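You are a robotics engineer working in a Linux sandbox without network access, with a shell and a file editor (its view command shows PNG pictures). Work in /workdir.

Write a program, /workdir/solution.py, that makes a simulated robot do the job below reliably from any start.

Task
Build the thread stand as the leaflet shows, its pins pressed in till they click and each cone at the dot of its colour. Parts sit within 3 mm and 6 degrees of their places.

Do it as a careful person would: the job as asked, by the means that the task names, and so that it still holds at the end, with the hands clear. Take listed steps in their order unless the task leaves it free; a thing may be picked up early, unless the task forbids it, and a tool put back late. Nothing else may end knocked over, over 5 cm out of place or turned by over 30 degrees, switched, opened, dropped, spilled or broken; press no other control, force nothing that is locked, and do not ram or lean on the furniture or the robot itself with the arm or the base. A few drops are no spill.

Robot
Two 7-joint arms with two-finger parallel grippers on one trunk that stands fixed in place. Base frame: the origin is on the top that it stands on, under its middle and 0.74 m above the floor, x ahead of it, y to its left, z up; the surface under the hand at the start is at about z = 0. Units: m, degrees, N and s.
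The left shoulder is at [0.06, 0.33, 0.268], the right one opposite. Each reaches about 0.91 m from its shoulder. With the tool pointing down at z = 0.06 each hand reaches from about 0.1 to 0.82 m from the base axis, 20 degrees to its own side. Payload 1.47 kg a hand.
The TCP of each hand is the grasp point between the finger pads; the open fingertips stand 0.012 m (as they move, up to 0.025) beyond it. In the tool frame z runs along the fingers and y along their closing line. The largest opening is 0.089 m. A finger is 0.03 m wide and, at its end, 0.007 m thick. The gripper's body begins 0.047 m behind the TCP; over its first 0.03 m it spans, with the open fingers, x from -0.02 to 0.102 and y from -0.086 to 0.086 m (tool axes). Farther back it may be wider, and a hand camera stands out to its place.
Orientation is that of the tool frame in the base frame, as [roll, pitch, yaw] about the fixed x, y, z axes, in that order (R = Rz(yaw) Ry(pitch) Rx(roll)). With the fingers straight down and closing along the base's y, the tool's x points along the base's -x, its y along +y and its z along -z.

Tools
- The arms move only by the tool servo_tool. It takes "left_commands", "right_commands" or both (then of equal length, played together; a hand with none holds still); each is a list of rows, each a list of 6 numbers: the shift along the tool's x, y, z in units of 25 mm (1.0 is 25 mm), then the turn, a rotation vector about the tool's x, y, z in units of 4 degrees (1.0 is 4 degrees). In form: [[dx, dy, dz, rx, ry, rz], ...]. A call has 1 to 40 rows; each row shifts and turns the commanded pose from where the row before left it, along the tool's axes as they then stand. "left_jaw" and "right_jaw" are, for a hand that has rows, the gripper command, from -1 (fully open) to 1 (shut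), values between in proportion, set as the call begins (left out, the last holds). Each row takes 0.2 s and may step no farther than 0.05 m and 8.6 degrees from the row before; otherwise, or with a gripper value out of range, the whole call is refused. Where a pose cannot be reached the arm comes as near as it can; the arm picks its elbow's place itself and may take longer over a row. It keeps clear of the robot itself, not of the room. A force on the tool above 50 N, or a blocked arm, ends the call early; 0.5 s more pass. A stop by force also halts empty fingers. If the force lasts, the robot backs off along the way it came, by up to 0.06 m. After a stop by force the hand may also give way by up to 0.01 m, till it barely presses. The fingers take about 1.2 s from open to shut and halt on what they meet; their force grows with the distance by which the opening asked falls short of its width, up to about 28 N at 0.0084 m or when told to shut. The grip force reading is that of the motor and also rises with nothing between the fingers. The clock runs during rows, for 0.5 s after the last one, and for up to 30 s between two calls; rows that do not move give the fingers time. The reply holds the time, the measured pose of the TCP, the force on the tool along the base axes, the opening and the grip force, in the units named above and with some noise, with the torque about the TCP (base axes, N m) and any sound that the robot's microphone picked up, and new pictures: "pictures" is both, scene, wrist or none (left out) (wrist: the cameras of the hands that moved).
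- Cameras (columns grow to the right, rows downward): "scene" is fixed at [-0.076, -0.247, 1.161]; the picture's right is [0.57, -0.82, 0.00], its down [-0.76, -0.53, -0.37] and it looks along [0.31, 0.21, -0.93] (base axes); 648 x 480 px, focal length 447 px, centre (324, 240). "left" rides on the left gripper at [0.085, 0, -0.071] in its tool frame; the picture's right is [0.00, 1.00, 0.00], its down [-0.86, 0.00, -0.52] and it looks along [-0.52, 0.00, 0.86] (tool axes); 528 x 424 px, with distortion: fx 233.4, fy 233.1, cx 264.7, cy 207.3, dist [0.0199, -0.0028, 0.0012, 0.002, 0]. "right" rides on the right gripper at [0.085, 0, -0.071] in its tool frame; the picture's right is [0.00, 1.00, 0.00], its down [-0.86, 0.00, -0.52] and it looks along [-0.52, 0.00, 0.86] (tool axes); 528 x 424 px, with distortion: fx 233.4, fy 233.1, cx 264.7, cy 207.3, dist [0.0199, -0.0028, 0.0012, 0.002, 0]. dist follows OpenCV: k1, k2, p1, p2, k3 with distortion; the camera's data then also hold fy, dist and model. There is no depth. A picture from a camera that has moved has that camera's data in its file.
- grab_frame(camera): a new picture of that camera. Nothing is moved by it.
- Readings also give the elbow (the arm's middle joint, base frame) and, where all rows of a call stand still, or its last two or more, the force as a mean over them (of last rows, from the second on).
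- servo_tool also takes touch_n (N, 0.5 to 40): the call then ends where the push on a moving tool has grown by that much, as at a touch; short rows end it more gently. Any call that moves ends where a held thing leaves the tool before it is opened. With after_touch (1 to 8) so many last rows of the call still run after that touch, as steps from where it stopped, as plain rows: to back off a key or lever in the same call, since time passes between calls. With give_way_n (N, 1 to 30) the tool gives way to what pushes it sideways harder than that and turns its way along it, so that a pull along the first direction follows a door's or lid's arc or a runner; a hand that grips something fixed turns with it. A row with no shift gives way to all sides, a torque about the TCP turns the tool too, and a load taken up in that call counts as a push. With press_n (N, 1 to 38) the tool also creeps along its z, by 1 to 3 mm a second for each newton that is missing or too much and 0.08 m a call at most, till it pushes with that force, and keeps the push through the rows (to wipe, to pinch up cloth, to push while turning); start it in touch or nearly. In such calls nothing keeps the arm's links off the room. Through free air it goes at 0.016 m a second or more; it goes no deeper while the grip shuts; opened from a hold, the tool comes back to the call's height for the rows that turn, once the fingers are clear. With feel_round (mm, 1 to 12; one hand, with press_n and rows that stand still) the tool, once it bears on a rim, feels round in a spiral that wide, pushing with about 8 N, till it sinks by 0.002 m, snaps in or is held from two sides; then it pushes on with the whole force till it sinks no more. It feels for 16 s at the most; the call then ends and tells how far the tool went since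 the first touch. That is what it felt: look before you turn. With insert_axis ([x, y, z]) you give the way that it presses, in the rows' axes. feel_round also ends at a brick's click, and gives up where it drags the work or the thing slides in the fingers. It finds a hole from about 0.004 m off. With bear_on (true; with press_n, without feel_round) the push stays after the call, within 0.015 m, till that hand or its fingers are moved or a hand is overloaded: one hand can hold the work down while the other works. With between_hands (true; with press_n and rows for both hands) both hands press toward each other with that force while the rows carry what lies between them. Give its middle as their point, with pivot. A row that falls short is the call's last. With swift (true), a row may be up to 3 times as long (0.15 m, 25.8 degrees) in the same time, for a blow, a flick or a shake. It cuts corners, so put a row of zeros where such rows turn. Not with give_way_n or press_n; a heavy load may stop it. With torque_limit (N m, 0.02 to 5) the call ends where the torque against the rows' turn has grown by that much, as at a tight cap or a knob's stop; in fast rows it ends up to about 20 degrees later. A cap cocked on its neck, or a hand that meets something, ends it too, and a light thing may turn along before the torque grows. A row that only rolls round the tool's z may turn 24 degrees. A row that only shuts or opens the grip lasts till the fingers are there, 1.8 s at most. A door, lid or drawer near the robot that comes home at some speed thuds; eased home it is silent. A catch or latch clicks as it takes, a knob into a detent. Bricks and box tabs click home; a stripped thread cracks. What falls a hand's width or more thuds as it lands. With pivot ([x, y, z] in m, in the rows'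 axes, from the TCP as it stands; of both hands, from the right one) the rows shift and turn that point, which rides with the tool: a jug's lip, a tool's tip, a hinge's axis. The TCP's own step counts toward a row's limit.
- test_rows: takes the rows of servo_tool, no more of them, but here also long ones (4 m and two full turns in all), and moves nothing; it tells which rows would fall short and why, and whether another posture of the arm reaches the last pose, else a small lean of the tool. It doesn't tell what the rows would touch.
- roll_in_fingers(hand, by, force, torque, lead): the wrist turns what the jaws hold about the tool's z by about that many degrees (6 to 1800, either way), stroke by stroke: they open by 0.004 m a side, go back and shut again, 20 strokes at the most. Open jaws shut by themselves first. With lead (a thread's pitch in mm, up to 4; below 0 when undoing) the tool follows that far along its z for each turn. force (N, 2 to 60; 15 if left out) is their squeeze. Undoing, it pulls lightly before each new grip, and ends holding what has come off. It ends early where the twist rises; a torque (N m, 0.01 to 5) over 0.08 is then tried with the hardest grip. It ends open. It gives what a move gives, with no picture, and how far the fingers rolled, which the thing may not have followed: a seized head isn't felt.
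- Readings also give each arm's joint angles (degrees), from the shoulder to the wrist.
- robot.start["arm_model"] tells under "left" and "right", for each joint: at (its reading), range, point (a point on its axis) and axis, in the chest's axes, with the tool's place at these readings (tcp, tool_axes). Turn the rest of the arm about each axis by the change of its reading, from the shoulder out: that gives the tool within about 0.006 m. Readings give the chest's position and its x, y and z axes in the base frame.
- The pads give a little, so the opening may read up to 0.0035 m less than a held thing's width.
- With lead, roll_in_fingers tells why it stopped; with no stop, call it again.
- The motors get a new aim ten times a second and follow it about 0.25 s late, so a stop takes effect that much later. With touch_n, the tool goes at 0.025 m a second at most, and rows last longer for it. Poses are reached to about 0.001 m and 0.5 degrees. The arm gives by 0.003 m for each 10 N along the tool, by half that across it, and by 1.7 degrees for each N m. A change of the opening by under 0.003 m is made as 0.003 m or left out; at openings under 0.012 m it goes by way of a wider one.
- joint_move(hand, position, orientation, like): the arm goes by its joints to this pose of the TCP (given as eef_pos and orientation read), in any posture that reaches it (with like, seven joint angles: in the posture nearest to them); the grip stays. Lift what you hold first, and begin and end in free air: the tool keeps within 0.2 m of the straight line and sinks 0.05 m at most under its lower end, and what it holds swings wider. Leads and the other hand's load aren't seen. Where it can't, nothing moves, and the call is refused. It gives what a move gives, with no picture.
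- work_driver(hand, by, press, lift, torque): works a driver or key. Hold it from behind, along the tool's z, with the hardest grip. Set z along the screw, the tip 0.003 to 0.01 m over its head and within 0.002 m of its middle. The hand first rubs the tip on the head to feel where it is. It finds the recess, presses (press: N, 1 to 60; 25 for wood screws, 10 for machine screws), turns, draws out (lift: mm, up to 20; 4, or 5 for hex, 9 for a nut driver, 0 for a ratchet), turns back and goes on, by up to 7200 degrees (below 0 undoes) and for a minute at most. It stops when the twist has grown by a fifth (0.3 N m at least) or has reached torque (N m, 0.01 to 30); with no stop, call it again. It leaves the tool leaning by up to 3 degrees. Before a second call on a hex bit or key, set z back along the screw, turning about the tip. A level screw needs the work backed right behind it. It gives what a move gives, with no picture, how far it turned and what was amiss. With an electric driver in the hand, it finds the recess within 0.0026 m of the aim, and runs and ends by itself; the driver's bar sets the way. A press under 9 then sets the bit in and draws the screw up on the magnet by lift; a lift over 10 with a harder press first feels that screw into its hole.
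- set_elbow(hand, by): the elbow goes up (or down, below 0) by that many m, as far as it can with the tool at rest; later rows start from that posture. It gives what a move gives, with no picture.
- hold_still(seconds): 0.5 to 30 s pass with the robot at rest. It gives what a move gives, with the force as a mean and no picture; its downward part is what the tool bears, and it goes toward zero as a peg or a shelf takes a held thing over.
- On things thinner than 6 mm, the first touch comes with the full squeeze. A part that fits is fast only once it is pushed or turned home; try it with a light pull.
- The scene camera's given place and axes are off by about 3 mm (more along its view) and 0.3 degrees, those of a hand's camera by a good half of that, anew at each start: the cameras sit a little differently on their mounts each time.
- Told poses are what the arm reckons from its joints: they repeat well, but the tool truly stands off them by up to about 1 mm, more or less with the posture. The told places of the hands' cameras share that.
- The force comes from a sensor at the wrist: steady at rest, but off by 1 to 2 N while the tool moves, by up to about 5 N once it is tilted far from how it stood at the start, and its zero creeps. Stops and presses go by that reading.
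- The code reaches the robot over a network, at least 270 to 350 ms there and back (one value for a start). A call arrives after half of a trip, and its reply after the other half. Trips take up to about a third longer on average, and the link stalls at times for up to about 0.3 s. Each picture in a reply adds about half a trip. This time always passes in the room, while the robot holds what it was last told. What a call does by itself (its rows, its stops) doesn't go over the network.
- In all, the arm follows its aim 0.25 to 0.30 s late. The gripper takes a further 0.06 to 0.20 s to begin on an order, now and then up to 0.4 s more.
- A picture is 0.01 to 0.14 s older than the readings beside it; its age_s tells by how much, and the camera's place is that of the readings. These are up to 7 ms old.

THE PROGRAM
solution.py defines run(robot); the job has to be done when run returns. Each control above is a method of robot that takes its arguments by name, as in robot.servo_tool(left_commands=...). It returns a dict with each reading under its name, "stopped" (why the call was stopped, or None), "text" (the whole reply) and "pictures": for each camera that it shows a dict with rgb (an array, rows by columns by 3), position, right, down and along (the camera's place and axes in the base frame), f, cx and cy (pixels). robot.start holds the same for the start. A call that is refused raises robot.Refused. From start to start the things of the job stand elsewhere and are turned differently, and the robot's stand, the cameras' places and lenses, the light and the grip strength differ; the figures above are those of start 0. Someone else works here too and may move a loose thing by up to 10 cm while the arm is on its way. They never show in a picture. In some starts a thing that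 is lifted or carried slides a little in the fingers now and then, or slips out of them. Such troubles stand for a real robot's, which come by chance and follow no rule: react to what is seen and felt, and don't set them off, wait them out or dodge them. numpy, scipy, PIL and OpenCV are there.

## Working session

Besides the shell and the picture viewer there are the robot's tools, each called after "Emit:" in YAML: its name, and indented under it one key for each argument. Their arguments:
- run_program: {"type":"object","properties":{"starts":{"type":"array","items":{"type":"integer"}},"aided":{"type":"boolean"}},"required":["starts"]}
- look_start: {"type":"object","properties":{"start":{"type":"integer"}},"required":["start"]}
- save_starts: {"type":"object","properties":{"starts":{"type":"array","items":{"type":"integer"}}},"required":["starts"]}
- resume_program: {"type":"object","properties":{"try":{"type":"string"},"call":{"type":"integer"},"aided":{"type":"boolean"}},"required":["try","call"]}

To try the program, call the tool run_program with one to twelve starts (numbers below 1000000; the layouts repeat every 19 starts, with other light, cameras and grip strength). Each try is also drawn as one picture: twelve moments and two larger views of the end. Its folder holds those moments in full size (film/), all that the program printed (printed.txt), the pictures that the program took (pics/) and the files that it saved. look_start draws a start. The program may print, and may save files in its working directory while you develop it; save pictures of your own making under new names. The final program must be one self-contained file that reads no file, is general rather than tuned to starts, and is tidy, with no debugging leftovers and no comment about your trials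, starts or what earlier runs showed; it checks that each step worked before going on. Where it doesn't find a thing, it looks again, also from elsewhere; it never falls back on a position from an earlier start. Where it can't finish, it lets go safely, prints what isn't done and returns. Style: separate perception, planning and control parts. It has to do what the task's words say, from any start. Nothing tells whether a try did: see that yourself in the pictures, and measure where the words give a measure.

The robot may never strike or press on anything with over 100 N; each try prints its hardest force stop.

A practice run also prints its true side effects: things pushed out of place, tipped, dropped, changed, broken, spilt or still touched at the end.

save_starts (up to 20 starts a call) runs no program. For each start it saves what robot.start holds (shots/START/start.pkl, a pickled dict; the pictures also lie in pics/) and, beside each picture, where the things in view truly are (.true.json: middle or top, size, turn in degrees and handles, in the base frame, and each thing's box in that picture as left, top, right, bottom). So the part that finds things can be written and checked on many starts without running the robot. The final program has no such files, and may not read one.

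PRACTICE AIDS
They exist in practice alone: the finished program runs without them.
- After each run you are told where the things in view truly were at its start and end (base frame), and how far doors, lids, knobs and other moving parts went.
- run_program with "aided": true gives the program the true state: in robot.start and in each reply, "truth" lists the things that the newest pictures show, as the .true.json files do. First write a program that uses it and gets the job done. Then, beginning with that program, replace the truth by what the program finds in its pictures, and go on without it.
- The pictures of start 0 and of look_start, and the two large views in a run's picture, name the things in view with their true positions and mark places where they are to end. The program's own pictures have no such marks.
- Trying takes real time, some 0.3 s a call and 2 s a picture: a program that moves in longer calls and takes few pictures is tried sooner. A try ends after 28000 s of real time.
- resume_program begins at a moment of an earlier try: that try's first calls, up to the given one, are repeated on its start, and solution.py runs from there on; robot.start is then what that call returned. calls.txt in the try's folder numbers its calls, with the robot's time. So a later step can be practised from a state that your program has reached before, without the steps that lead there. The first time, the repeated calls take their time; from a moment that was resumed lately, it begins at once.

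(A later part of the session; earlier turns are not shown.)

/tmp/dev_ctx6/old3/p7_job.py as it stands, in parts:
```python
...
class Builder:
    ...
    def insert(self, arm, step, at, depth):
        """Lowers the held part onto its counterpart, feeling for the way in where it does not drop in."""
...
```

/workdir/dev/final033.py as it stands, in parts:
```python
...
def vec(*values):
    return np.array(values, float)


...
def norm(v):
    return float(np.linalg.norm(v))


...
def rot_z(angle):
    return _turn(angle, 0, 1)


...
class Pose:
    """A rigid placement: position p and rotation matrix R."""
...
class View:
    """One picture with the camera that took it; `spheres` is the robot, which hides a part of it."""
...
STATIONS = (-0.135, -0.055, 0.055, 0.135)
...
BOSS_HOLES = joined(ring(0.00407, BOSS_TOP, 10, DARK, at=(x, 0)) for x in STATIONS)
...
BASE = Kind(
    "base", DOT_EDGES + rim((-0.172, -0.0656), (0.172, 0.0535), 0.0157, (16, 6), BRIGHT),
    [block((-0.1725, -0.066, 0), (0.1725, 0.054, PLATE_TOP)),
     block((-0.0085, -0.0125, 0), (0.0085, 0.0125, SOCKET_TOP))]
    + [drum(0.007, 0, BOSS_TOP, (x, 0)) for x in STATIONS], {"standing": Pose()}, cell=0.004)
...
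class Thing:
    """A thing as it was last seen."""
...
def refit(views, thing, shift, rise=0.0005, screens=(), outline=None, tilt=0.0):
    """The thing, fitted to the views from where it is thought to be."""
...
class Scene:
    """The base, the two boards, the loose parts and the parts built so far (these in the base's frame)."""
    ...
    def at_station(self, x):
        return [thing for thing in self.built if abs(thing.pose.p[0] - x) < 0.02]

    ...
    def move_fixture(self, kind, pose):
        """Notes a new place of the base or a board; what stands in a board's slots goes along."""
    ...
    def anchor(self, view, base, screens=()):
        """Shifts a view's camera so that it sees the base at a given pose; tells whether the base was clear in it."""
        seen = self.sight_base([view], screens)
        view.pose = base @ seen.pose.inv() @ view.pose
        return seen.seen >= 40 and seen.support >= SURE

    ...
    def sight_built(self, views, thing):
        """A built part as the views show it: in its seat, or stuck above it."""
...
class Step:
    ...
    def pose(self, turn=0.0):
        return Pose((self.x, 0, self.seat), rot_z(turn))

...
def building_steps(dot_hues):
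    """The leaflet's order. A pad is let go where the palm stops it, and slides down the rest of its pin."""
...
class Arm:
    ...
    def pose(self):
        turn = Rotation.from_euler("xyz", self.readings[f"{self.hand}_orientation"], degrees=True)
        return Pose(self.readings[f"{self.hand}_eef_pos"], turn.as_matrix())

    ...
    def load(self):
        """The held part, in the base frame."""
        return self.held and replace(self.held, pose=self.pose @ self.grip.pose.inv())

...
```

Emit:
run_program:
  starts: [210,211,212,213,214,215,216,217,218,219,220,221]
  aided: false

```text
start 210: the program ran to its end; ended at 1058 s after 481 calls; force stops 0; side effects: none; picture: runs/033_start210/film.png
truly, at the start (base frame, m): thread stand base middle [0.302, -0.102, 0.024], turned -17.0 degrees; felt pad middle [0.245, 0.27, 0.013], turned -90.0 degrees; cone holder middle [0.42, 0.315, 0.029], turned -90.0 degrees; blue overlocking cone middle [0.2, -0.485, 0.064], turned -161.0 degrees; felt pad middle [0.245, 0.16, 0.013], turned -90.0 degrees; cone holder middle [0.42, 0.248, 0.029], turned -90.0 degrees; green overlocking cone middle [0.345, -0.503, 0.064], turned 37.0 degrees; felt pad middle [0.333, 0.27, 0.013], turned -90.0 degrees; cone holder middle [0.471, 0.413, 0.02], turned -160.0 degrees; red overlocking cone middle [0.23, -0.368, 0.064], turned -47.0 degrees; felt pad middle [0.333, 0.16, 0.013], turned -90.0 degrees; cone holder middle [0.42, 0.114, 0.029], turned -90.0 degrees; yellow overlocking cone middle [0.387, -0.391, 0.064], turned 0.0 degrees; guide mast middle [0.481, -0.434, 0.109], turned -88.0 degrees; thread guide middle [0.338, -0.588, 0.022], turned 174.0 degrees; spool pin middle [0.5, 0.315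, 0.057], turned -90.0 degrees
truly, at the end (base frame, m): thread stand base middle [0.302, -0.102, 0.024], turned -17.0 degrees; felt pad middle [0.433, -0.136, 0.021], turned 11.0 degrees; blue overlocking cone middle [0.173, -0.057, 0.08], turned -57.0 degrees; felt pad middle [0.175, -0.056, 0.021], turned -150.0 degrees; green overlocking cone middle [0.251, -0.08, 0.08], turned 100.0 degrees; felt pad middle [0.355, -0.112, 0.021], turned -149.0 degrees; red overlocking cone middle [0.357, -0.114, 0.08], turned 16.0 degrees; felt pad middle [0.251, -0.081, 0.021], turned -147.0 degrees; yellow overlocking cone middle [0.432, -0.136, 0.08], turned 43.0 degrees; guide mast middle [0.304, -0.096, 0.117], turned -17.0 degrees; thread guide middle [0.304, -0.096, 0.214], turned 162.0 degrees; thread stand leaflet middle [0.64, 0.275, 0.133], turned -90.0 degrees; pin board middle [0.364, 0.215, 0.019], turned -90.0 degrees; cone board middle [0.356, -0.457, 0.02], turned -89.0 degrees
spool pin 1: done
spool pin 2: done
spool pin 3: done
spool pin 4: done
felt pad 1: done
felt pad 2: the felt pad has slipped out of the left hand
felt pad 2: done
felt pad 3: done
felt pad 4: done
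cone holder 1: done
cone holder 2: done
cone holder 3: done
cone holder 4: done
cone 1: done
cone 2: done
cone 3: done
cone 4: done
mast: done
guide: done
The thread stand is built.

start 211: the program ran to its end; ended at 1030 s after 493 calls; force stops 0; side effects: none; picture: runs/033_start211/film.png
truly, at the start (base frame, m): thread stand base middle [0.282, -0.069, 0.024], turned 139.0 degrees; felt pad middle [0.245, 0.32, 0.013], turned -90.0 degrees; cone holder middle [0.42, 0.365, 0.029], turned -90.0 degrees; blue overlocking cone middle [0.205, -0.422, 0.064], turned 26.0 degrees; felt pad middle [0.245, 0.21, 0.013], turned -90.0 degrees; cone holder middle [0.494, 0.461, 0.02], turned -133.0 degrees; green overlocking cone middle [0.329, -0.419, 0.064], turned -59.0 degrees; felt pad middle [0.333, 0.32, 0.013], turned -90.0 degrees; cone holder middle [0.42, 0.231, 0.029], turned -90.0 degrees; red overlocking cone middle [0.256, -0.314, 0.064], turned -89.0 degrees; felt pad middle [0.333, 0.21, 0.013], turned -90.0 degrees; cone holder middle [0.42, 0.164, 0.029], turned -90.0 degrees; yellow overlocking cone middle [0.389, -0.329, 0.064], turned -136.0 degrees; guide mast middle [0.482, -0.38, 0.109], turned -89.0 degrees; thread guide middle [0.301, -0.59, 0.013], turned 9.0 degrees; spool pin middle [0.5, 0.365, 0.057], turned -90.0 degrees
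truly, at the end (base frame, m): thread stand base middle [0.282, -0.069, 0.024], turned 139.0 degrees; felt pad middle [0.237, -0.038, 0.021], turned -151.0 degrees; blue overlocking cone middle [0.383, -0.162, 0.08], turned 65.0 degrees; felt pad middle [0.319, -0.11, 0.021], turned -70.0 degrees; green overlocking cone middle [0.319, -0.111, 0.08], turned 0.0 degrees; felt pad middle [0.177, 0.014, 0.021], turned 148.0 degrees; red overlocking cone middle [0.237, -0.04, 0.08], turned -50.0 degrees; felt pad middle [0.382, -0.162, 0.021], turned -90.0 degrees; yellow overlocking cone middle [0.175, 0.013, 0.08], turned -96.0 degrees; guide mast middle [0.279, -0.074, 0.117], turned -41.0 degrees; thread guide middle [0.279, -0.074, 0.214], turned 139.0 degrees; thread stand leaflet middle [0.644, 0.308, 0.133], turned -90.0 degrees; cone board middle [0.358, -0.402, 0.02], turned -89.0 degrees; pin board middle [0.362, 0.266, 0.019], turned -90.0 degrees
spool pin 1: done
spool pin 2: done
spool pin 3: done
spool pin 4: done
felt pad 1: done
felt pad 2: done
felt pad 3: the fingers did not close on the felt pad
felt pad 3: done
felt pad 4: done
cone holder 1: done
cone holder 2: done
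cone holder 3: done
cone holder 4: done
cone 1: done
cone 2: done
cone 3: done
cone 4: done
mast: done
guide: done
The thread stand is built.

start 212: the program ran to its end; ended at 990 s after 473 calls; force stops 0; side effects: none; picture: runs/033_start212/film.png
truly, at the start (base frame, m): thread stand base middle [0.276, -0.054, 0.024], turned -19.0 degrees; felt pad middle [0.195, 0.27, 0.013], turned -90.0 degrees; cone holder middle [0.377, 0.407, 0.02], turned 1.0 degrees; blue overlocking cone middle [0.109, -0.449, 0.055], turned 94.0 degrees; felt pad middle [0.195, 0.16, 0.013], turned -90.0 degrees; cone holder middle [0.37, 0.248, 0.029], turned -90.0 degrees; green overlocking cone middle [0.295, -0.474, 0.064], turned 6.0 degrees; felt pad middle [0.283, 0.27, 0.013], turned -90.0 degrees; cone holder middle [0.37, 0.181, 0.029], turned -90.0 degrees; red overlocking cone middle [0.215, -0.365, 0.064], turned -90.0 degrees; felt pad middle [0.283, 0.16, 0.013], turned -90.0 degrees; cone holder middle [0.37, 0.114, 0.029], turned -90.0 degrees; yellow overlocking cone middle [0.31, -0.374, 0.064], turned 4.0 degrees; guide mast middle [0.44, -0.435, 0.109], turned -90.0 degrees; thread guide middle [0.315, -0.556, 0.023], turned 0.0 degrees; spool pin middle [0.45, 0.315, 0.057], turned -90.0 degrees
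truly, at the end (base frame, m): thread stand base middle [0.276, -0.054, 0.024], turned -19.0 degrees; felt pad middle [0.406, -0.092, 0.021], turned 146.0 degrees; blue overlocking cone middle [0.15, -0.005, 0.08], turned 115.0 degrees; felt pad middle [0.151, -0.005, 0.021], turned -127.0 degrees; green overlocking cone middle [0.226, -0.031, 0.08], turned 85.0 degrees; felt pad middle [0.33, -0.067, 0.021], turned -108.0 degrees; red overlocking cone middle [0.331, -0.066, 0.08], turned -27.0 degrees; felt pad middle [0.226, -0.031, 0.021], turned -149.0 degrees; yellow overlocking cone middle [0.406, -0.092, 0.08], turned 5.0 degrees; guide mast middle [0.278, -0.049, 0.117], turned -19.0 degrees; thread guide middle [0.278, -0.049, 0.214], turned 161.0 degrees; thread stand leaflet middle [0.59, 0.275, 0.133], turned -90.0 degrees; cone board middle [0.315, -0.455, 0.02], turned -90.0 degrees; pin board middle [0.315, 0.215, 0.019], turned -90.0 degrees
spool pin 1: done
spool pin 2: done
spool pin 3: done
spool pin 4: done
felt pad 1: done
felt pad 2: done
felt pad 3: done
felt pad 4: done
cone holder 1: done
cone holder 2: done
cone holder 3: done
cone holder 4: done
cone 1: done
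cone 2: done
cone 3: done
cone 4: done
mast: done
guide: done
The thread stand is built.

start 213: the program ran to its end; ended at 1079 s after 482 calls; force stops 0; side effects: none; picture: runs/033_start213/film.png
truly, at the start (base frame, m): thread stand base middle [0.283, 0.1, 0.024], turned -27.0 degrees; felt pad middle [0.245, 0.52, 0.013], turned -90.0 degrees; cone holder middle [0.491, 0.648, 0.02], turned 57.0 degrees; blue overlocking cone middle [0.116, -0.177, 0.055], turned 108.0 degrees; felt pad middle [0.245, 0.41, 0.013], turned -90.0 degrees; cone holder middle [0.42, 0.498, 0.029], turned -90.0 degrees; green overlocking cone middle [0.375, -0.215, 0.064], turned -90.0 degrees; felt pad middle [0.333, 0.52, 0.013], turned -90.0 degrees; cone holder middle [0.42, 0.431, 0.029], turned -90.0 degrees; red overlocking cone middle [0.234, -0.11, 0.064], turned 77.0 degrees; felt pad middle [0.333, 0.41, 0.013], turned -90.0 degrees; cone holder middle [0.42, 0.364, 0.029], turned -90.0 degrees; yellow overlocking cone middle [0.3, -0.193, 0.064], turned 94.0 degrees; guide mast middle [0.49, -0.185, 0.109], turned -90.0 degrees; thread guide middle [0.365, -0.306, 0.023], turned 0.0 degrees; spool pin middle [0.5, 0.565, 0.057], turned -90.0 degrees
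truly, at the end (base frame, m): thread stand base middle [0.283, 0.1, 0.024], turned -27.0 degrees; felt pad middle [0.406, 0.044, 0.021], turned -154.0 degrees; blue overlocking cone middle [0.168, 0.168, 0.08], turned -59.0 degrees; felt pad middle [0.165, 0.168, 0.021], turned -137.0 degrees; green overlocking cone middle [0.237, 0.131, 0.08], turned -37.0 degrees; felt pad middle [0.335, 0.081, 0.021], turned -117.0 degrees; red overlocking cone middle [0.335, 0.081, 0.08], turned 77.0 degrees; felt pad middle [0.237, 0.13, 0.021], turned -160.0 degrees; yellow overlocking cone middle [0.406, 0.044, 0.08], turned 87.0 degrees; guide mast middle [0.286, 0.105, 0.117], turned 152.0 degrees; thread guide middle [0.286, 0.105, 0.214], turned -27.0 degrees; pin board middle [0.365, 0.465, 0.019], turned -90.0 degrees
spool pin 1: done
spool pin 2: done
spool pin 3: the left hand did not get where it should (stopped in row 2 (left hand): the force on the tool changed by as much as was asked; the commanded pose now lies on the row's line, as far along as the tool got)
spool pin 3: done
spool pin 4: done
felt pad 1: done
felt pad 2: done
felt pad 3: the felt pad has slipped out of the left hand
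felt pad 3: done
felt pad 4: done
cone holder 1: done
cone holder 2: done
cone holder 3: done
cone holder 4: done
cone 1: done
cone 2: done
cone 3: done
cone 4: done
mast: done
guide: done
The thread stand is built.

start 214: the program ran to its end; ended at 1189 s after 551 calls; force stops 0; side effects: none; picture: runs/033_start214/film.png
truly, at the start (base frame, m): thread stand base middle [0.273, -0.044, 0.024], turned 15.0 degrees; felt pad middle [0.245, 0.32, 0.013], turned -90.0 degrees; cone holder middle [0.42, 0.365, 0.029], turned -90.0 degrees; blue overlocking cone middle [0.266, -0.428, 0.064], turned 119.0 degrees; felt pad middle [0.245, 0.21, 0.013], turned -90.0 degrees; cone holder middle [0.451, 0.505, 0.02], turned 170.0 degrees; green overlocking cone middle [0.356, -0.443, 0.064], turned -107.0 degrees; felt pad middle [0.333, 0.32, 0.013], turned -90.0 degrees; cone holder middle [0.42, 0.231, 0.029], turned -90.0 degrees; red overlocking cone middle [0.228, -0.186, 0.022], turned 0.0 degrees; felt pad middle [0.333, 0.21, 0.013], turned -90.0 degrees; cone holder middle [0.42, 0.164, 0.029], turned -90.0 degrees; yellow overlocking cone middle [0.386, -0.301, 0.064], turned -9.0 degrees; guide mast middle [0.49, -0.385, 0.109], turned -90.0 degrees; thread guide middle [0.365, -0.506, 0.023], turned 0.0 degrees; spool pin middle [0.5, 0.365, 0.057], turned -90.0 degrees
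truly, at the end (base frame, m): thread stand base middle [0.273, -0.044, 0.024], turned 15.0 degrees; felt pad middle [0.402, -0.005, 0.021], turned -175.0 degrees; blue overlocking cone middle [0.142, -0.073, 0.08], turned -178.0 degrees; felt pad middle [0.141, -0.073, 0.021], turned -177.0 degrees; green overlocking cone middle [0.22, -0.054, 0.08], turned -50.0 degrees; felt pad middle [0.324, -0.024, 0.021], turned -155.0 degrees; red overlocking cone middle [0.325, -0.024, 0.08], turned -17.0 degrees; felt pad middle [0.219, -0.053, 0.021], turned -135.0 degrees; yellow overlocking cone middle [0.402, -0.003, 0.08], turned 9.0 degrees; guide mast middle [0.272, -0.038, 0.117], turned 15.0 degrees; thread guide middle [0.272, -0.038, 0.214], turned -165.0 degrees; thread stand leaflet middle [0.64, 0.325, 0.133], turned -90.0 degrees; cone board middle [0.365, -0.405, 0.02], turned -90.0 degrees; pin board middle [0.364, 0.265, 0.019], turned -90.0 degrees
spool pin 1: done
spool pin 2: done
spool pin 3: done
spool pin 4: done
felt pad 1: the felt pad has slipped out of the left hand
felt pad 1: done
felt pad 2: done
felt pad 3: done
felt pad 4: done
cone holder 1: done
cone holder 2: done
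cone holder 3: done
cone holder 4: done
cone 1: the cone has slipped out of the right hand
cone 1: done
cone 2: done
cone 3: done
cone 4: done
mast: done
guide: the guide is not between the fingers
guide: it does not go in
guide: done
The thread stand is built.

start 215: the program ran to its end; ended at 1128 s after 507 calls; force stops 0; side effects: none; picture: runs/033_start215/film.png
truly, at the start (base frame, m): thread stand base middle [0.278, -0.123, 0.024], turned 79.0 degrees; felt pad middle [0.245, 0.27, 0.013], turned -90.0 degrees; cone holder middle [0.42, 0.315, 0.029], turned -90.0 degrees; felt pad middle [0.245, 0.16, 0.013], turned -90.0 degrees; cone holder middle [0.42, 0.248, 0.029], turned -90.0 degrees; green overlocking cone middle [0.308, -0.47, 0.064], turned 109.0 degrees; felt pad middle [0.333, 0.27, 0.013], turned -90.0 degrees; cone holder middle [0.428, 0.399, 0.02], turned 160.0 degrees; red overlocking cone middle [0.265, -0.365, 0.064], turned -90.0 degrees; felt pad middle [0.333, 0.16, 0.013], turned -90.0 degrees; cone holder middle [0.42, 0.114, 0.029], turned -90.0 degrees; yellow overlocking cone middle [0.396, -0.414, 0.064], turned -13.0 degrees; guide mast middle [0.49, -0.435, 0.109], turned -90.0 degrees; thread guide middle [0.365, -0.556, 0.023], turned 0.0 degrees; spool pin middle [0.5, 0.315, 0.057], turned -90.0 degrees; spool pin middle [0.5, 0.248, 0.057], turned -90.0 degrees
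truly, at the end (base frame, m): thread stand base middle [0.278, -0.123, 0.024], turned 79.0 degrees; felt pad middle [0.281, -0.068, 0.021], turned -127.0 degrees; blue overlocking cone middle [0.246, -0.254, 0.08], turned 86.0 degrees; felt pad middle [0.246, -0.255, 0.021], turned 173.0 degrees; green overlocking cone middle [0.26, -0.176, 0.08], turned 169.0 degrees; felt pad middle [0.297, 0.01, 0.021], turned -151.0 degrees; red overlocking cone middle [0.282, -0.068, 0.08], turned -32.0 degrees; felt pad middle [0.261, -0.175, 0.021], turned -151.0 degrees; yellow overlocking cone middle [0.298, 0.011, 0.08], turned 30.0 degrees; guide mast middle [0.272, -0.122, 0.117], turned -101.0 degrees; thread guide middle [0.272, -0.122, 0.214], turned 79.0 degrees; thread stand leaflet middle [0.653, 0.29, 0.133], turned -91.0 degrees; pin board middle [0.365, 0.215, 0.019], turned -90.0 degrees; cone board middle [0.365, -0.455, 0.02], turned -90.0 degrees
spool pin 1: done
spool pin 2: done
spool pin 3: done
spool pin 4: done
felt pad 1: the felt pad has slipped out of the left hand
felt pad 1: the felt pad has slipped out of the left hand
felt pad 1: done
felt pad 2: done
felt pad 3: done
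felt pad 4: the left hand did not get where it should (stopped in row 1 (left hand): the held thing left the tool; the commanded pose is now the measured one)
felt pad 4: done
cone holder 1: done
cone holder 2: done
cone holder 3: done
cone holder 4: done
cone 1: done
cone 2: done
cone 3: done
cone 4: done
mast: done
guide: done
The thread stand is built.

start 216: the program ran to its end; ended at 974 s after 463 calls; force stops 0; side effects: none; picture: runs/033_start216/film.png
truly, at the start (base frame, m): thread stand base middle [0.246, 0.03, 0.024], turned -157.0 degrees; felt pad middle [0.245, 0.37, 0.013], turned -90.0 degrees; cone holder middle [0.497, 0.489, 0.02], turned 92.0 degrees; blue overlocking cone middle [0.226, -0.355, 0.064], turned -154.0 degrees; felt pad middle [0.245, 0.26, 0.013], turned -90.0 degrees; cone holder middle [0.42, 0.348, 0.029], turned -90.0 degrees; green overlocking cone middle [0.375, -0.365, 0.064], turned -90.0 degrees; felt pad middle [0.333, 0.37, 0.013], turned -90.0 degrees; cone holder middle [0.42, 0.281, 0.029], turned -90.0 degrees; red overlocking cone middle [0.265, -0.265, 0.064], turned -90.0 degrees; felt pad middle [0.333, 0.26, 0.013], turned -90.0 degrees; cone holder middle [0.42, 0.214, 0.029], turned -90.0 degrees; yellow overlocking cone middle [0.354, -0.267, 0.064], turned 132.0 degrees; guide mast middle [0.49, -0.335, 0.109], turned -90.0 degrees; thread guide middle [0.365, -0.456, 0.023], turned 0.0 degrees; spool pin middle [0.5, 0.415, 0.057], turned -90.0 degrees
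truly, at the end (base frame, m): thread stand base middle [0.246, 0.03, 0.024], turned -157.0 degrees; felt pad middle [0.198, 0.003, 0.021], turned -147.0 degrees; blue overlocking cone middle [0.373, 0.077, 0.08], turned -111.0 degrees; felt pad middle [0.298, 0.046, 0.021], turned -86.0 degrees; green overlocking cone middle [0.3, 0.046, 0.08], turned -47.0 degrees; felt pad middle [0.124, -0.027, 0.021], turned 174.0 degrees; red overlocking cone middle [0.198, 0.004, 0.08], turned -67.0 degrees; felt pad middle [0.374, 0.076, 0.021], turned -129.0 degrees; yellow overlocking cone middle [0.124, -0.027, 0.08], turned -166.0 degrees; guide mast middle [0.249, 0.024, 0.117], turned 23.0 degrees; thread guide middle [0.249, 0.025, 0.214], turned 23.0 degrees; thread stand leaflet middle [0.64, 0.375, 0.133], turned -90.0 degrees; pin board middle [0.365, 0.315, 0.019], turned -90.0 degrees; cone board middle [0.365, -0.355, 0.02], turned -90.0 degrees
spool pin 1: done
spool pin 2: done
spool pin 3: done
spool pin 4: done
felt pad 1: done
felt pad 2: done
felt pad 3: done
felt pad 4: done
cone holder 1: done
cone holder 2: done
cone holder 3: done
cone holder 4: done
cone 1: done
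cone 2: done
cone 3: done
cone 4: done
mast: done
guide: done
The thread stand is built.

start 217: the program ran to its end; ended at 1014 s after 471 calls; force stops 0; side effects: none; picture: runs/033_start217/film.png
truly, at the start (base frame, m): thread stand base middle [0.294, 0.09, 0.024], turned 160.0 degrees; felt pad middle [0.245, 0.52, 0.013], turned -90.0 degrees; cone holder middle [0.438, 0.634, 0.02], turned -2.0 degrees; blue overlocking cone middle [0.086, -0.166, 0.055], turned 67.0 degrees; felt pad middle [0.245, 0.41, 0.013], turned -90.0 degrees; cone holder middle [0.42, 0.498, 0.029], turned -90.0 degrees; green overlocking cone middle [0.293, -0.244, 0.064], turned -3.0 degrees; felt pad middle [0.333, 0.52, 0.013], turned -90.0 degrees; cone holder middle [0.42, 0.431, 0.029], turned -90.0 degrees; red overlocking cone middle [0.265, -0.115, 0.064], turned -90.0 degrees; felt pad middle [0.333, 0.41, 0.013], turned -90.0 degrees; cone holder middle [0.42, 0.364, 0.029], turned -90.0 degrees; yellow overlocking cone middle [0.374, -0.168, 0.064], turned -165.0 degrees; guide mast middle [0.49, -0.185, 0.109], turned -90.0 degrees; thread guide middle [0.365, -0.306, 0.023], turned 0.0 degrees; spool pin middle [0.5, 0.565, 0.057], turned -90.0 degrees
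truly, at the end (base frame, m): thread stand base middle [0.294, 0.09, 0.024], turned 160.0 degrees; felt pad middle [0.241, 0.103, 0.021], turned 168.0 degrees; blue overlocking cone middle [0.42, 0.038, 0.08], turned 49.0 degrees; felt pad middle [0.345, 0.066, 0.021], turned -170.0 degrees; green overlocking cone middle [0.344, 0.066, 0.08], turned 38.0 degrees; felt pad middle [0.164, 0.129, 0.021], turned -150.0 degrees; red overlocking cone middle [0.241, 0.103, 0.08], turned -50.0 degrees; felt pad middle [0.42, 0.038, 0.021], turned -150.0 degrees; yellow overlocking cone middle [0.164, 0.13, 0.08], turned -145.0 degrees; guide mast middle [0.292, 0.084, 0.117], turned -20.0 degrees; thread guide middle [0.292, 0.084, 0.214], turned -20.0 degrees; pin board middle [0.365, 0.465, 0.019], turned -90.0 degrees
spool pin 1: done
spool pin 2: done
spool pin 3: done
spool pin 4: done
felt pad 1: done
felt pad 2: done
felt pad 3: done
felt pad 4: done
cone holder 1: the cone holder has slipped out of the left hand
cone holder 1: done
cone holder 2: done
cone holder 3: done
cone holder 4: done
cone 1: done
cone 2: done
cone 3: done
cone 4: done
mast: done
guide: done
The thread stand is built.

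start 218: the program ran to its end; ended at 1000 s after 463 calls; force stops 0; side effects: none; picture: runs/033_start218/film.png
truly, at the start (base frame, m): thread stand base middle [0.304, 0.1, 0.024], turned 150.0 degrees; felt pad middle [0.245, 0.52, 0.013], turned -90.0 degrees; cone holder middle [0.455, 0.663, 0.02], turned 150.0 degrees; blue overlocking cone middle [0.109, -0.162, 0.055], turned -82.0 degrees; felt pad middle [0.245, 0.41, 0.013], turned -90.0 degrees; cone holder middle [0.42, 0.498, 0.029], turned -90.0 degrees; green overlocking cone middle [0.348, -0.218, 0.064], turned 98.0 degrees; felt pad middle [0.333, 0.52, 0.013], turned -90.0 degrees; cone holder middle [0.42, 0.431, 0.029], turned -90.0 degrees; red overlocking cone middle [0.265, -0.115, 0.064], turned -90.0 degrees; felt pad middle [0.333, 0.41, 0.013], turned -90.0 degrees; cone holder middle [0.42, 0.364, 0.029], turned -90.0 degrees; yellow overlocking cone middle [0.375, -0.115, 0.064], turned -90.0 degrees; guide mast middle [0.49, -0.185, 0.109], turned -90.0 degrees; thread guide middle [0.318, -0.334, 0.022], turned 156.0 degrees; spool pin middle [0.5, 0.565, 0.057], turned -90.0 degrees
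truly, at the end (base frame, m): thread stand base middle [0.304, 0.1, 0.024], turned 150.0 degrees; felt pad middle [0.252, 0.123, 0.021], turned -160.0 degrees; blue overlocking cone middle [0.42, 0.03, 0.08], turned -129.0 degrees; felt pad middle [0.349, 0.068, 0.021], turned -140.0 degrees; green overlocking cone middle [0.349, 0.068, 0.08], turned 108.0 degrees; felt pad middle [0.184, 0.161, 0.021], turned 161.0 degrees; red overlocking cone middle [0.252, 0.122, 0.08], turned -79.0 degrees; felt pad middle [0.418, 0.029, 0.021], turned -143.0 degrees; yellow overlocking cone middle [0.183, 0.161, 0.08], turned -39.0 degrees; guide mast middle [0.301, 0.095, 0.117], turned 151.0 degrees; thread guide middle [0.301, 0.095, 0.214], turned 151.0 degrees; pin board middle [0.365, 0.465, 0.019], turned -90.0 degrees
spool pin 1: done
spool pin 2: done
spool pin 3: done
spool pin 4: done
felt pad 1: the fingers did not close on the felt pad
felt pad 1: done
felt pad 2: done
felt pad 3: done
felt pad 4: done
cone holder 1: done
cone holder 2: done
cone holder 3: done
cone holder 4: done
cone 1: done
cone 2: done
cone 3: done
cone 4: done
mast: done
guide: done
The thread stand is built.

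start 219: the program ran to its end; ended at 1038 s after 509 calls; force stops 0; side effects: none; picture: runs/033_start219/film.png
truly, at the start (base frame, m): thread stand base middle [0.254, -0.017, 0.024], turned -150.0 degrees; felt pad middle [0.195, 0.37, 0.013], turned -90.0 degrees; cone holder middle [0.442, 0.54, 0.02], turned 70.0 degrees; blue overlocking cone middle [0.201, -0.393, 0.064], turned 175.0 degrees; felt pad middle [0.195, 0.26, 0.013], turned -90.0 degrees; cone holder middle [0.37, 0.348, 0.029], turned -90.0 degrees; green overlocking cone middle [0.288, -0.382, 0.064], turned 29.0 degrees; felt pad middle [0.283, 0.37, 0.013], turned -90.0 degrees; cone holder middle [0.367, 0.497, 0.02], turned 133.0 degrees; felt pad middle [0.283, 0.26, 0.013], turned -90.0 degrees; cone holder middle [0.37, 0.214, 0.029], turned -90.0 degrees; yellow overlocking cone middle [0.331, -0.28, 0.064], turned -41.0 degrees; guide mast middle [0.436, -0.339, 0.109], turned -91.0 degrees; thread guide middle [0.309, -0.458, 0.023], turned -1.0 degrees; spool pin middle [0.45, 0.415, 0.057], turned -90.0 degrees; spool pin middle [0.45, 0.348, 0.057], turned -90.0 degrees
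truly, at the end (base frame, m): thread stand base middle [0.254, -0.017, 0.024], turned -150.0 degrees; felt pad middle [0.209, -0.05, 0.021], turned -161.0 degrees; blue overlocking cone middle [0.373, 0.044, 0.08], turned -135.0 degrees; felt pad middle [0.304, 0.006, 0.021], turned -122.0 degrees; green overlocking cone middle [0.304, 0.007, 0.08], turned 118.0 degrees; felt pad middle [0.138, -0.089, 0.021], turned -180.0 degrees; red overlocking cone middle [0.21, -0.049, 0.08], turned -56.0 degrees; felt pad middle [0.374, 0.045, 0.021], turned -140.0 degrees; yellow overlocking cone middle [0.139, -0.088, 0.08], turned -11.0 degrees; guide mast middle [0.256, -0.022, 0.117], turned 30.0 degrees; thread guide middle [0.257, -0.021, 0.214], turned 30.0 degrees; thread stand leaflet middle [0.59, 0.375, 0.133], turned -90.0 degrees; pin board middle [0.314, 0.315, 0.019], turned -90.0 degrees; cone board middle [0.311, -0.357, 0.02], turned -91.0 degrees
spool pin 1: done
spool pin 2: done
spool pin 3: done
spool pin 4: done
felt pad 1: done
felt pad 2: the felt pad is not between the fingers
felt pad 2: done
felt pad 3: done
felt pad 4: done
cone holder 1: done
cone holder 2: done
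cone holder 3: done
cone holder 4: done
cone 1: done
cone 2: done
cone 3: the cone has slipped out of the right hand
cone 3: done
cone 4: done
mast: done
guide: done
The thread stand is built.

start 220: the program ran to its end; ended at 1181 s after 533 calls; force stops 0; side effects: none; picture: runs/033_start220/film.png
truly, at the start (base frame, m): thread stand base middle [0.25, -0.121, 0.024], turned -98.0 degrees; felt pad middle [0.245, 0.27, 0.013], turned -90.0 degrees; cone holder middle [0.449, 0.408, 0.02], turned 10.0 degrees; blue overlocking cone middle [0.245, -0.482, 0.064], turned 124.0 degrees; felt pad middle [0.245, 0.16, 0.013], turned -90.0 degrees; cone holder middle [0.42, 0.248, 0.029], turned -90.0 degrees; green overlocking cone middle [0.339, -0.487, 0.064], turned -164.0 degrees; felt pad middle [0.333, 0.27, 0.013], turned -90.0 degrees; cone holder middle [0.42, 0.181, 0.029], turned -90.0 degrees; red overlocking cone middle [0.265, -0.365, 0.064], turned -90.0 degrees; felt pad middle [0.333, 0.16, 0.013], turned -90.0 degrees; cone holder middle [0.42, 0.114, 0.029], turned -90.0 degrees; yellow overlocking cone middle [0.412, -0.355, 0.064], turned 25.0 degrees; guide mast middle [0.49, -0.435, 0.109], turned -90.0 degrees; thread guide middle [0.275, -0.576, 0.022], turned -171.0 degrees; spool pin middle [0.5, 0.315, 0.057], turned -90.0 degrees
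truly, at the end (base frame, m): thread stand base middle [0.25, -0.121, 0.024], turned -98.0 degrees; felt pad middle [0.249, -0.176, 0.021], turned -111.0 degrees; blue overlocking cone middle [0.273, 0.011, 0.08], turned -134.0 degrees; felt pad middle [0.275, 0.011, 0.021], turned -134.0 degrees; green overlocking cone middle [0.263, -0.067, 0.08], turned -102.0 degrees; felt pad middle [0.237, -0.256, 0.021], turned -139.0 degrees; red overlocking cone middle [0.248, -0.176, 0.08], turned -69.0 degrees; felt pad middle [0.263, -0.068, 0.021], turned -148.0 degrees; yellow overlocking cone middle [0.237, -0.256, 0.08], turned 67.0 degrees; guide mast middle [0.256, -0.122, 0.117], turned -98.0 degrees; thread guide middle [0.256, -0.122, 0.214], turned 82.0 degrees; thread stand leaflet middle [0.64, 0.275, 0.133], turned -90.0 degrees; pin board middle [0.364, 0.215, 0.019], turned -90.0 degrees; cone board middle [0.365, -0.455, 0.02], turned -90.0 degrees
spool pin 1: done
spool pin 2: done
spool pin 3: done
spool pin 4: done
felt pad 1: the felt pad has slipped out of the left hand
felt pad 1: done
felt pad 2: done
felt pad 3: done
felt pad 4: the felt pad has slipped out of the left hand
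felt pad 4: the felt pad has slipped out of the left hand
felt pad 4: done
cone holder 1: done
cone holder 2: done
cone holder 3: done
cone holder 4: done
cone 1: done
cone 2: done
cone 3: done
cone 4: done
mast: done
guide: done
The thread stand is built.

start 221: the program ran to its end; ended at 1032 s after 470 calls; force stops 0; side effects: none; picture: runs/033_start221/film.png
truly, at the start (base frame, m): thread stand base middle [0.274, -0.051, 0.024], turned -164.0 degrees; felt pad middle [0.195, 0.37, 0.013], turned -90.0 degrees; cone holder middle [0.392, 0.494, 0.02], turned -148.0 degrees; blue overlocking cone middle [0.17, -0.332, 0.064], turned 0.0 degrees; felt pad middle [0.195, 0.26, 0.013], turned -90.0 degrees; cone holder middle [0.37, 0.348, 0.029], turned -90.0 degrees; green overlocking cone middle [0.288, -0.365, 0.064], turned 8.0 degrees; felt pad middle [0.283, 0.37, 0.013], turned -90.0 degrees; cone holder middle [0.37, 0.281, 0.029], turned -90.0 degrees; red overlocking cone middle [0.215, -0.261, 0.064], turned -89.0 degrees; felt pad middle [0.283, 0.26, 0.013], turned -90.0 degrees; cone holder middle [0.37, 0.214, 0.029], turned -90.0 degrees; yellow overlocking cone middle [0.356, -0.259, 0.064], turned -151.0 degrees; guide mast middle [0.441, -0.327, 0.109], turned -89.0 degrees; thread guide middle [0.318, -0.45, 0.023], turned 1.0 degrees; spool pin middle [0.45, 0.415, 0.057], turned -90.0 degrees
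truly, at the end (base frame, m): thread stand base middle [0.274, -0.05, 0.024], turned -164.0 degrees; felt pad middle [0.222, -0.071, 0.021], turned -126.0 degrees; blue overlocking cone middle [0.406, -0.019, 0.08], turned -88.0 degrees; felt pad middle [0.328, -0.042, 0.021], turned -90.0 degrees; green overlocking cone middle [0.329, -0.04, 0.08], turned 43.0 degrees; felt pad middle [0.145, -0.093, 0.021], turned 147.0 degrees; red overlocking cone middle [0.223, -0.072, 0.08], turned -33.0 degrees; felt pad middle [0.405, -0.019, 0.021], turned -158.0 degrees; yellow overlocking cone middle [0.146, -0.092, 0.08], turned -95.0 degrees; guide mast middle [0.276, -0.056, 0.117], turned 16.0 degrees; thread guide middle [0.276, -0.056, 0.214], turned 16.0 degrees; thread stand leaflet middle [0.595, 0.388, 0.133], turned -91.0 degrees; pin board middle [0.313, 0.315, 0.019], turned -90.0 degrees; cone board middle [0.316, -0.349, 0.02], turned -89.0 degrees
spool pin 1: done
spool pin 2: done
spool pin 3: done
spool pin 4: done
felt pad 1: done
felt pad 2: done
felt pad 3: the felt pad has slipped out of the left hand
felt pad 3: done
felt pad 4: done
cone holder 1: done
cone holder 2: done
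cone holder 3: done
cone holder 4: done
cone 1: the cone has slipped out of the right hand
cone 1: done
cone 2: done
cone 3: done
cone 4: done
mast: done
guide: done
The thread stand is built.
```

```bash
cd /workdir; cmp solution.py dev/final033.py && echo "solution.py == final033"; for s in runs/033_start*; do cmp -s $s/solution.py solution.py || echo "DIFFERS $s"; done
grep -hv ": done$\|stand is built" runs/033_start*/printed.txt | sed 's/^[a-z ]*[0-9]*: //' | cut -c1-130 | sort | uniq -c | sort -rn
echo; grep -lc "slipped\|left the tool" runs/033_start*/printed.txt | wc -l; grep -c "slipped\|left the tool" runs/033_start*/printed.txt | tr '\n' ' '
python3 - <<'E'
import glob,cv2,numpy as np
ims=[]
for d in sorted(glob.glob('/workdir/runs/033_start*')):
    f=sorted(glob.glob(d+'/pics/*.png'),key=lambda f:int(f.split('/')[-1].split('_')[0]))
    for g in f[-2:]:
        im=cv2.imread(g)[40:270,104:424].copy(); cv2.putText(im,d[-3:],(4,16),0,0.55,(0,255,255),2); ims.append(im)
cv2.imwrite('/workdir/view/a.png',np.vstack([np.hstack(ims[i:i+4]) for i in range(0,24,4)]))
E
```

```text
solution.py == final033
      9 the felt pad has slipped out of the left hand
      3 the cone has slipped out of the right hand
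      2 the fingers did not close on the felt pad
      1 the left hand did not get where it should (stopped in row 2 (left hand): the force on the tool changed by as much as was asked; th
      1 the left hand did not get where it should (stopped in row 1 (left hand): the held thing left the tool; the commanded pose is now t
      1 the guide is not between the fingers
      1 the felt pad is not between the fingers
      1 the cone holder has slipped out of the left hand
      1 it does not go in

8
runs/033_start210/printed.txt:1 runs/033_start211/printed.txt:0 runs/033_start212/printed.txt:0 runs/033_start213/printed.txt:1 runs/033_start214/printed.txt:2 runs/033_start215/printed.txt:3 runs/033_start216/printed.txt:0 runs/033_start217/printed.txt:1 runs/033_start218/printed.txt:0 runs/033_start219/printed.txt:1 runs/033_start220/printed.txt:3 runs/033_start221/printed.txt:2 
```

View /workdir/view/a.png

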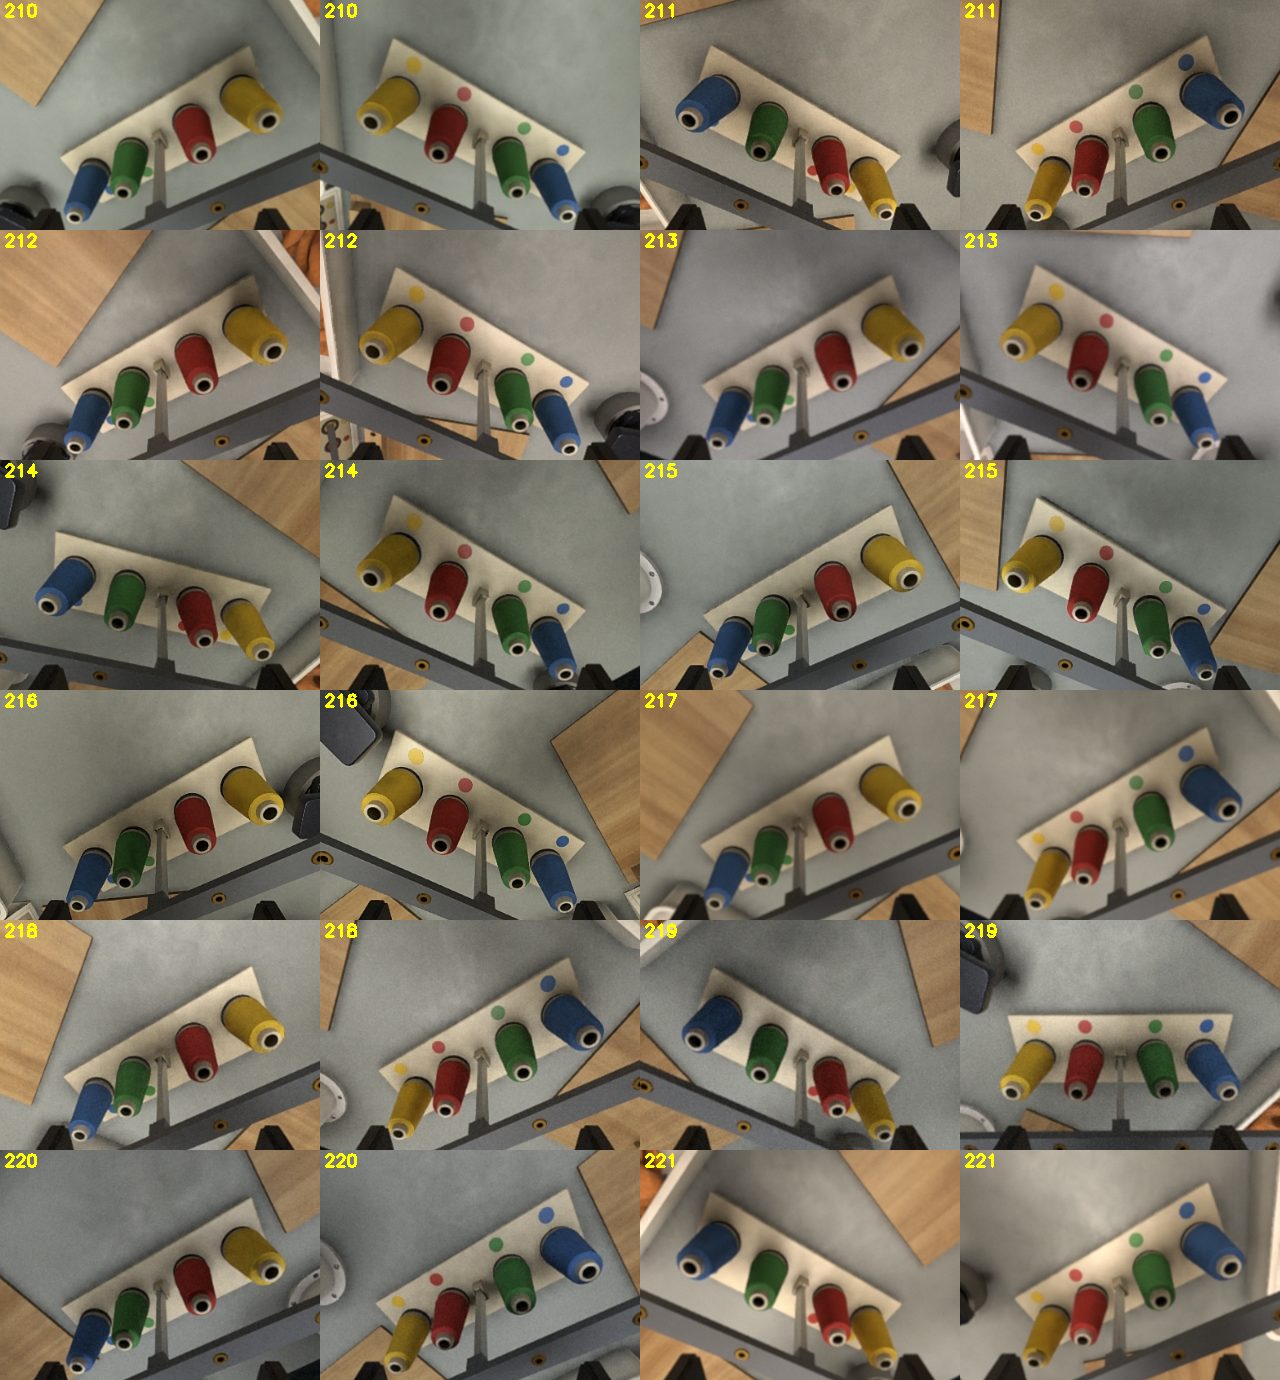

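```bash
cd /workdir; python3 - <<'E'
import numpy as np
# base x,y,yaw | pads (any order) | cones blue,green,red,yellow | mast | guide ; mm, from the run reply
D={210:((302,-102,-17),[(433,-136),(175,-56),(355,-112),(251,-81)],[(173,-57),(251,-80),(357,-114),(432,-136)],(304,-96),(304,-96)),
211:((282,-69,139),[(237,-38),(319,-110),(177,14),(382,-162)],[(383,-162),(319,-111),(237,-40),(175,13)],(279,-74),(279,-74)),
212:((276,-54,-19),[(406,-92),(151,-5),(330,-67),(226,-31)],[(150,-5),(226,-31),(331,-66),(406,-92)],(278,-49),(278,-49)),
213:((283,100,-27),[(406,44),(165,168),(335,81),(237,130)],[(168,168),(237,131),(335,81),(406,44)],(286,105),(286,105)),
214:((273,-44,15),[(402,-5),(141,-73),(324,-24),(219,-53)],[(142,-73),(220,-54),(325,-24),(402,-3)],(272,-38),(272,-38)),
215:((278,-123,79),[(281,-68),(246,-255),(297,10),(261,-175)],[(246,-254),(260,-176),(282,-68),(298,11)],(272,-122),(272,-122)),
216:((246,30,-157),[(198,3),(298,46),(124,-27),(374,76)],[(373,77),(300,46),(198,4),(124,-27)],(249,24),(249,25)),
217:((294,90,160),[(241,103),(345,66),(164,129),(420,38)],[(420,38),(344,66),(241,103),(164,130)],(292,84),(292,84)),
218:((304,100,150),[(252,123),(349,68),(184,161),(418,29)],[(420,30),(349,68),(252,122),(183,161)],(301,95),(301,95)),
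219:((254,-17,-150),[(209,-50),(304,6),(138,-89),(374,45)],[(373,44),(304,7),(210,-49),(139,-88)],(256,-22),(257,-21)),
220:((250,-121,-98),[(249,-176),(275,11),(237,-256),(263,-68)],[(273,11),(263,-67),(248,-176),(237,-256)],(256,-122),(256,-122)),
221:((274,-50,-164),[(222,-71),(328,-42),(145,-93),(405,-19)],[(406,-19),(329,-40),(223,-72),(146,-92)],(276,-56),(276,-56))}
for k,(b,pads,cones,m,g) in D.items():
    a=np.radians(b[2]); u=np.array([np.cos(a),np.sin(a)]); o=np.array(b[:2])+6*np.array([-u[1],u[0]])
    S=o+np.outer([-135,-55,55,135],u); n=np.linalg.norm
    print(k,'cones',np.round(n(np.array(cones)-S,axis=1),1),'pads max',round(max(n(S-p,axis=1).min() for p in pads),1),'mast',round(n(m-o),1),'guide',round(n(g-o),1))
E
python3 -c "import solution; print(callable(solution.run))"; wc -l solution.py
```

```text
210 cones [1.7 0.2 1.8 0.9] pads max 1.4 mast 0.4 guide 0.4
211 cones [3.1 1.5 2.6 2.4] pads max 2.1 mast 1.0 guide 1.0
212 cones [0.7 0.6 1.1 0.5] pads max 0.9 mast 0.7 guide 0.7
213 cones [2.9 0.7 0.7 0.1] pads max 1.4 mast 0.4 guide 0.4
214 cones [1.  2.3 0.4 0.3] pads max 1.7 mast 0.6 guide 0.6
215 cones [0.5 1.6 0.6 0.4] pads max 1.6 mast 0.2 guide 0.2
216 cones [0.4 1.  1.1 1.3] pads max 1.9 mast 0.8 guide 0.8
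217 cones [1.2 0.6 0.8 1.2] pads max 1.9 mast 0.4 guide 0.4
218 cones [3.4 0.8 1.4 1.7] pads max 1.7 mast 0.2 guide 0.2
219 cones [1.6 1.8 0.9 2. ] pads max 2.2 mast 1.0 guide 1.2
220 cones [1.9 0.7 0.4 0.5] pads max 0.9 mast 0.2 guide 0.2
221 cones [0.7 0.8 1.1 1. ] pads max 1.5 mast 0.4 guide 0.4
True
2987 solution.py
```

```bash
cd /workdir; cat > /tmp/m.py <<'E'
import sys; sys.path.insert(0,'/workdir/dev')
from rp import *
END={211:[(383,-162),(319,-111),(237,-40),(175,13)],218:[(420,30),(349,68),(252,122),(183,161)],213:[(168,168),(237,131),(335,81),(406,44)]}
for s,cones in END.items():
    T=[x for x in json.load(open(f'/workdir/shots/{s%19}/pics/000_scene.true.json'))['things'] if x['name'].endswith('stand base')][0]
    print(s,'saved truth of this layout:',T['centre'],T['yaw'])
    F=sorted(glob.glob(f'/workdir/runs/033_start{s}/pics/*.png'),key=lambda f:int(os.path.basename(f).split('_')[0]))
    def view(f):
        j=json.load(open(f[:-4]+'.json')); j['rgb']=cv2.imread(f)[...,::-1]
        for k in ('position','right','down','along'): j[k]=np.array(j[k],float)
        return View(j,np.array([[9.,9,9,.01]]),Pose(),1.0)
    base=Pose(vec(*T['centre'][:2],0),rot_z(np.radians(T['yaw'])))@Pose((0,.006,0))
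    sc=Scene(); sc.move_fixture(BASE,base); sc.built=[Thing(t.kind,t.pose()) for t in building_steps([0]*4)]
    V=[view(f) for f in F[-2:]]
    for v in V:
        for _ in range(3): sc.anchor(v,base)
    print('   cone middle minus station in the last pictures (mm):',[np.round((sc.sight_built(V,sc.at_station(x)[-1]).middle-vec(x,0,0))[:2]*1e3,1).tolist() for x in STATIONS])
    sc2=Scene(); sc2.move_fixture(BASE,base); yaws=[]
    for f in F[:30]:
        b=refit([view(f)],sc2.fixtures[BASE],0.006,0.004,outline=BASE.outline+BOSS_HOLES)
        if b.support>.8 and b.seen>120: yaws.append(np.degrees(b.pose.yaw))
    y=np.median(yaws); print('   base yaw from',len(yaws),'pictures',round(y,2),'+-',round(np.std(yaws),2))
    b=Pose(vec(*T['centre'][:2],0),rot_z(np.radians(y)))@Pose((0,.006,0))
    print('   true cone ends minus stations with that yaw (mm):',[round(float(norm(np.array(c)-1e3*(b@vec(x,0,0))[:2])),1) for c,x in zip(cones,STATIONS)])
E
timeout 120 python3 /tmp/m.py; cmp solution.py dev/final033.py && echo unchanged
```

```text
211 saved truth of this layout: [0.282, -0.069, 0.024] 139.0
   cone middle minus station in the last pictures (mm): [[-2.4, -1.4], [-0.1, 0.9], [-1.4, 1.0], [-0.2, 1.2]]
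   base yaw from 14 pictures 139.38 +- 0.09
   true cone ends minus stations with that yaw (mm): [2.5, 1.8, 2.3, 1.5]
218 saved truth of this layout: [0.304, 0.1, 0.024] 150.0
   cone middle minus station in the last pictures (mm): [[-0.4, -2.3], [-0.9, -0.4], [0.7, 0.1], [0.0, 0.5]]
   base yaw from 17 pictures 150.51 +- 0.13
   true cone ends minus stations with that yaw (mm): [2.2, 0.3, 1.2, 0.6]
213 saved truth of this layout: [0.283, 0.1, 0.024] -27.0
   cone middle minus station in the last pictures (mm): [[1.0, 1.3], [0.2, 0.5], [0.6, -0.1], [0.4, 0.9]]
   base yaw from 11 pictures -27.26 +- 0.11
   true cone ends minus stations with that yaw (mm): [2.4, 0.5, 0.9, 0.6]
unchanged
```

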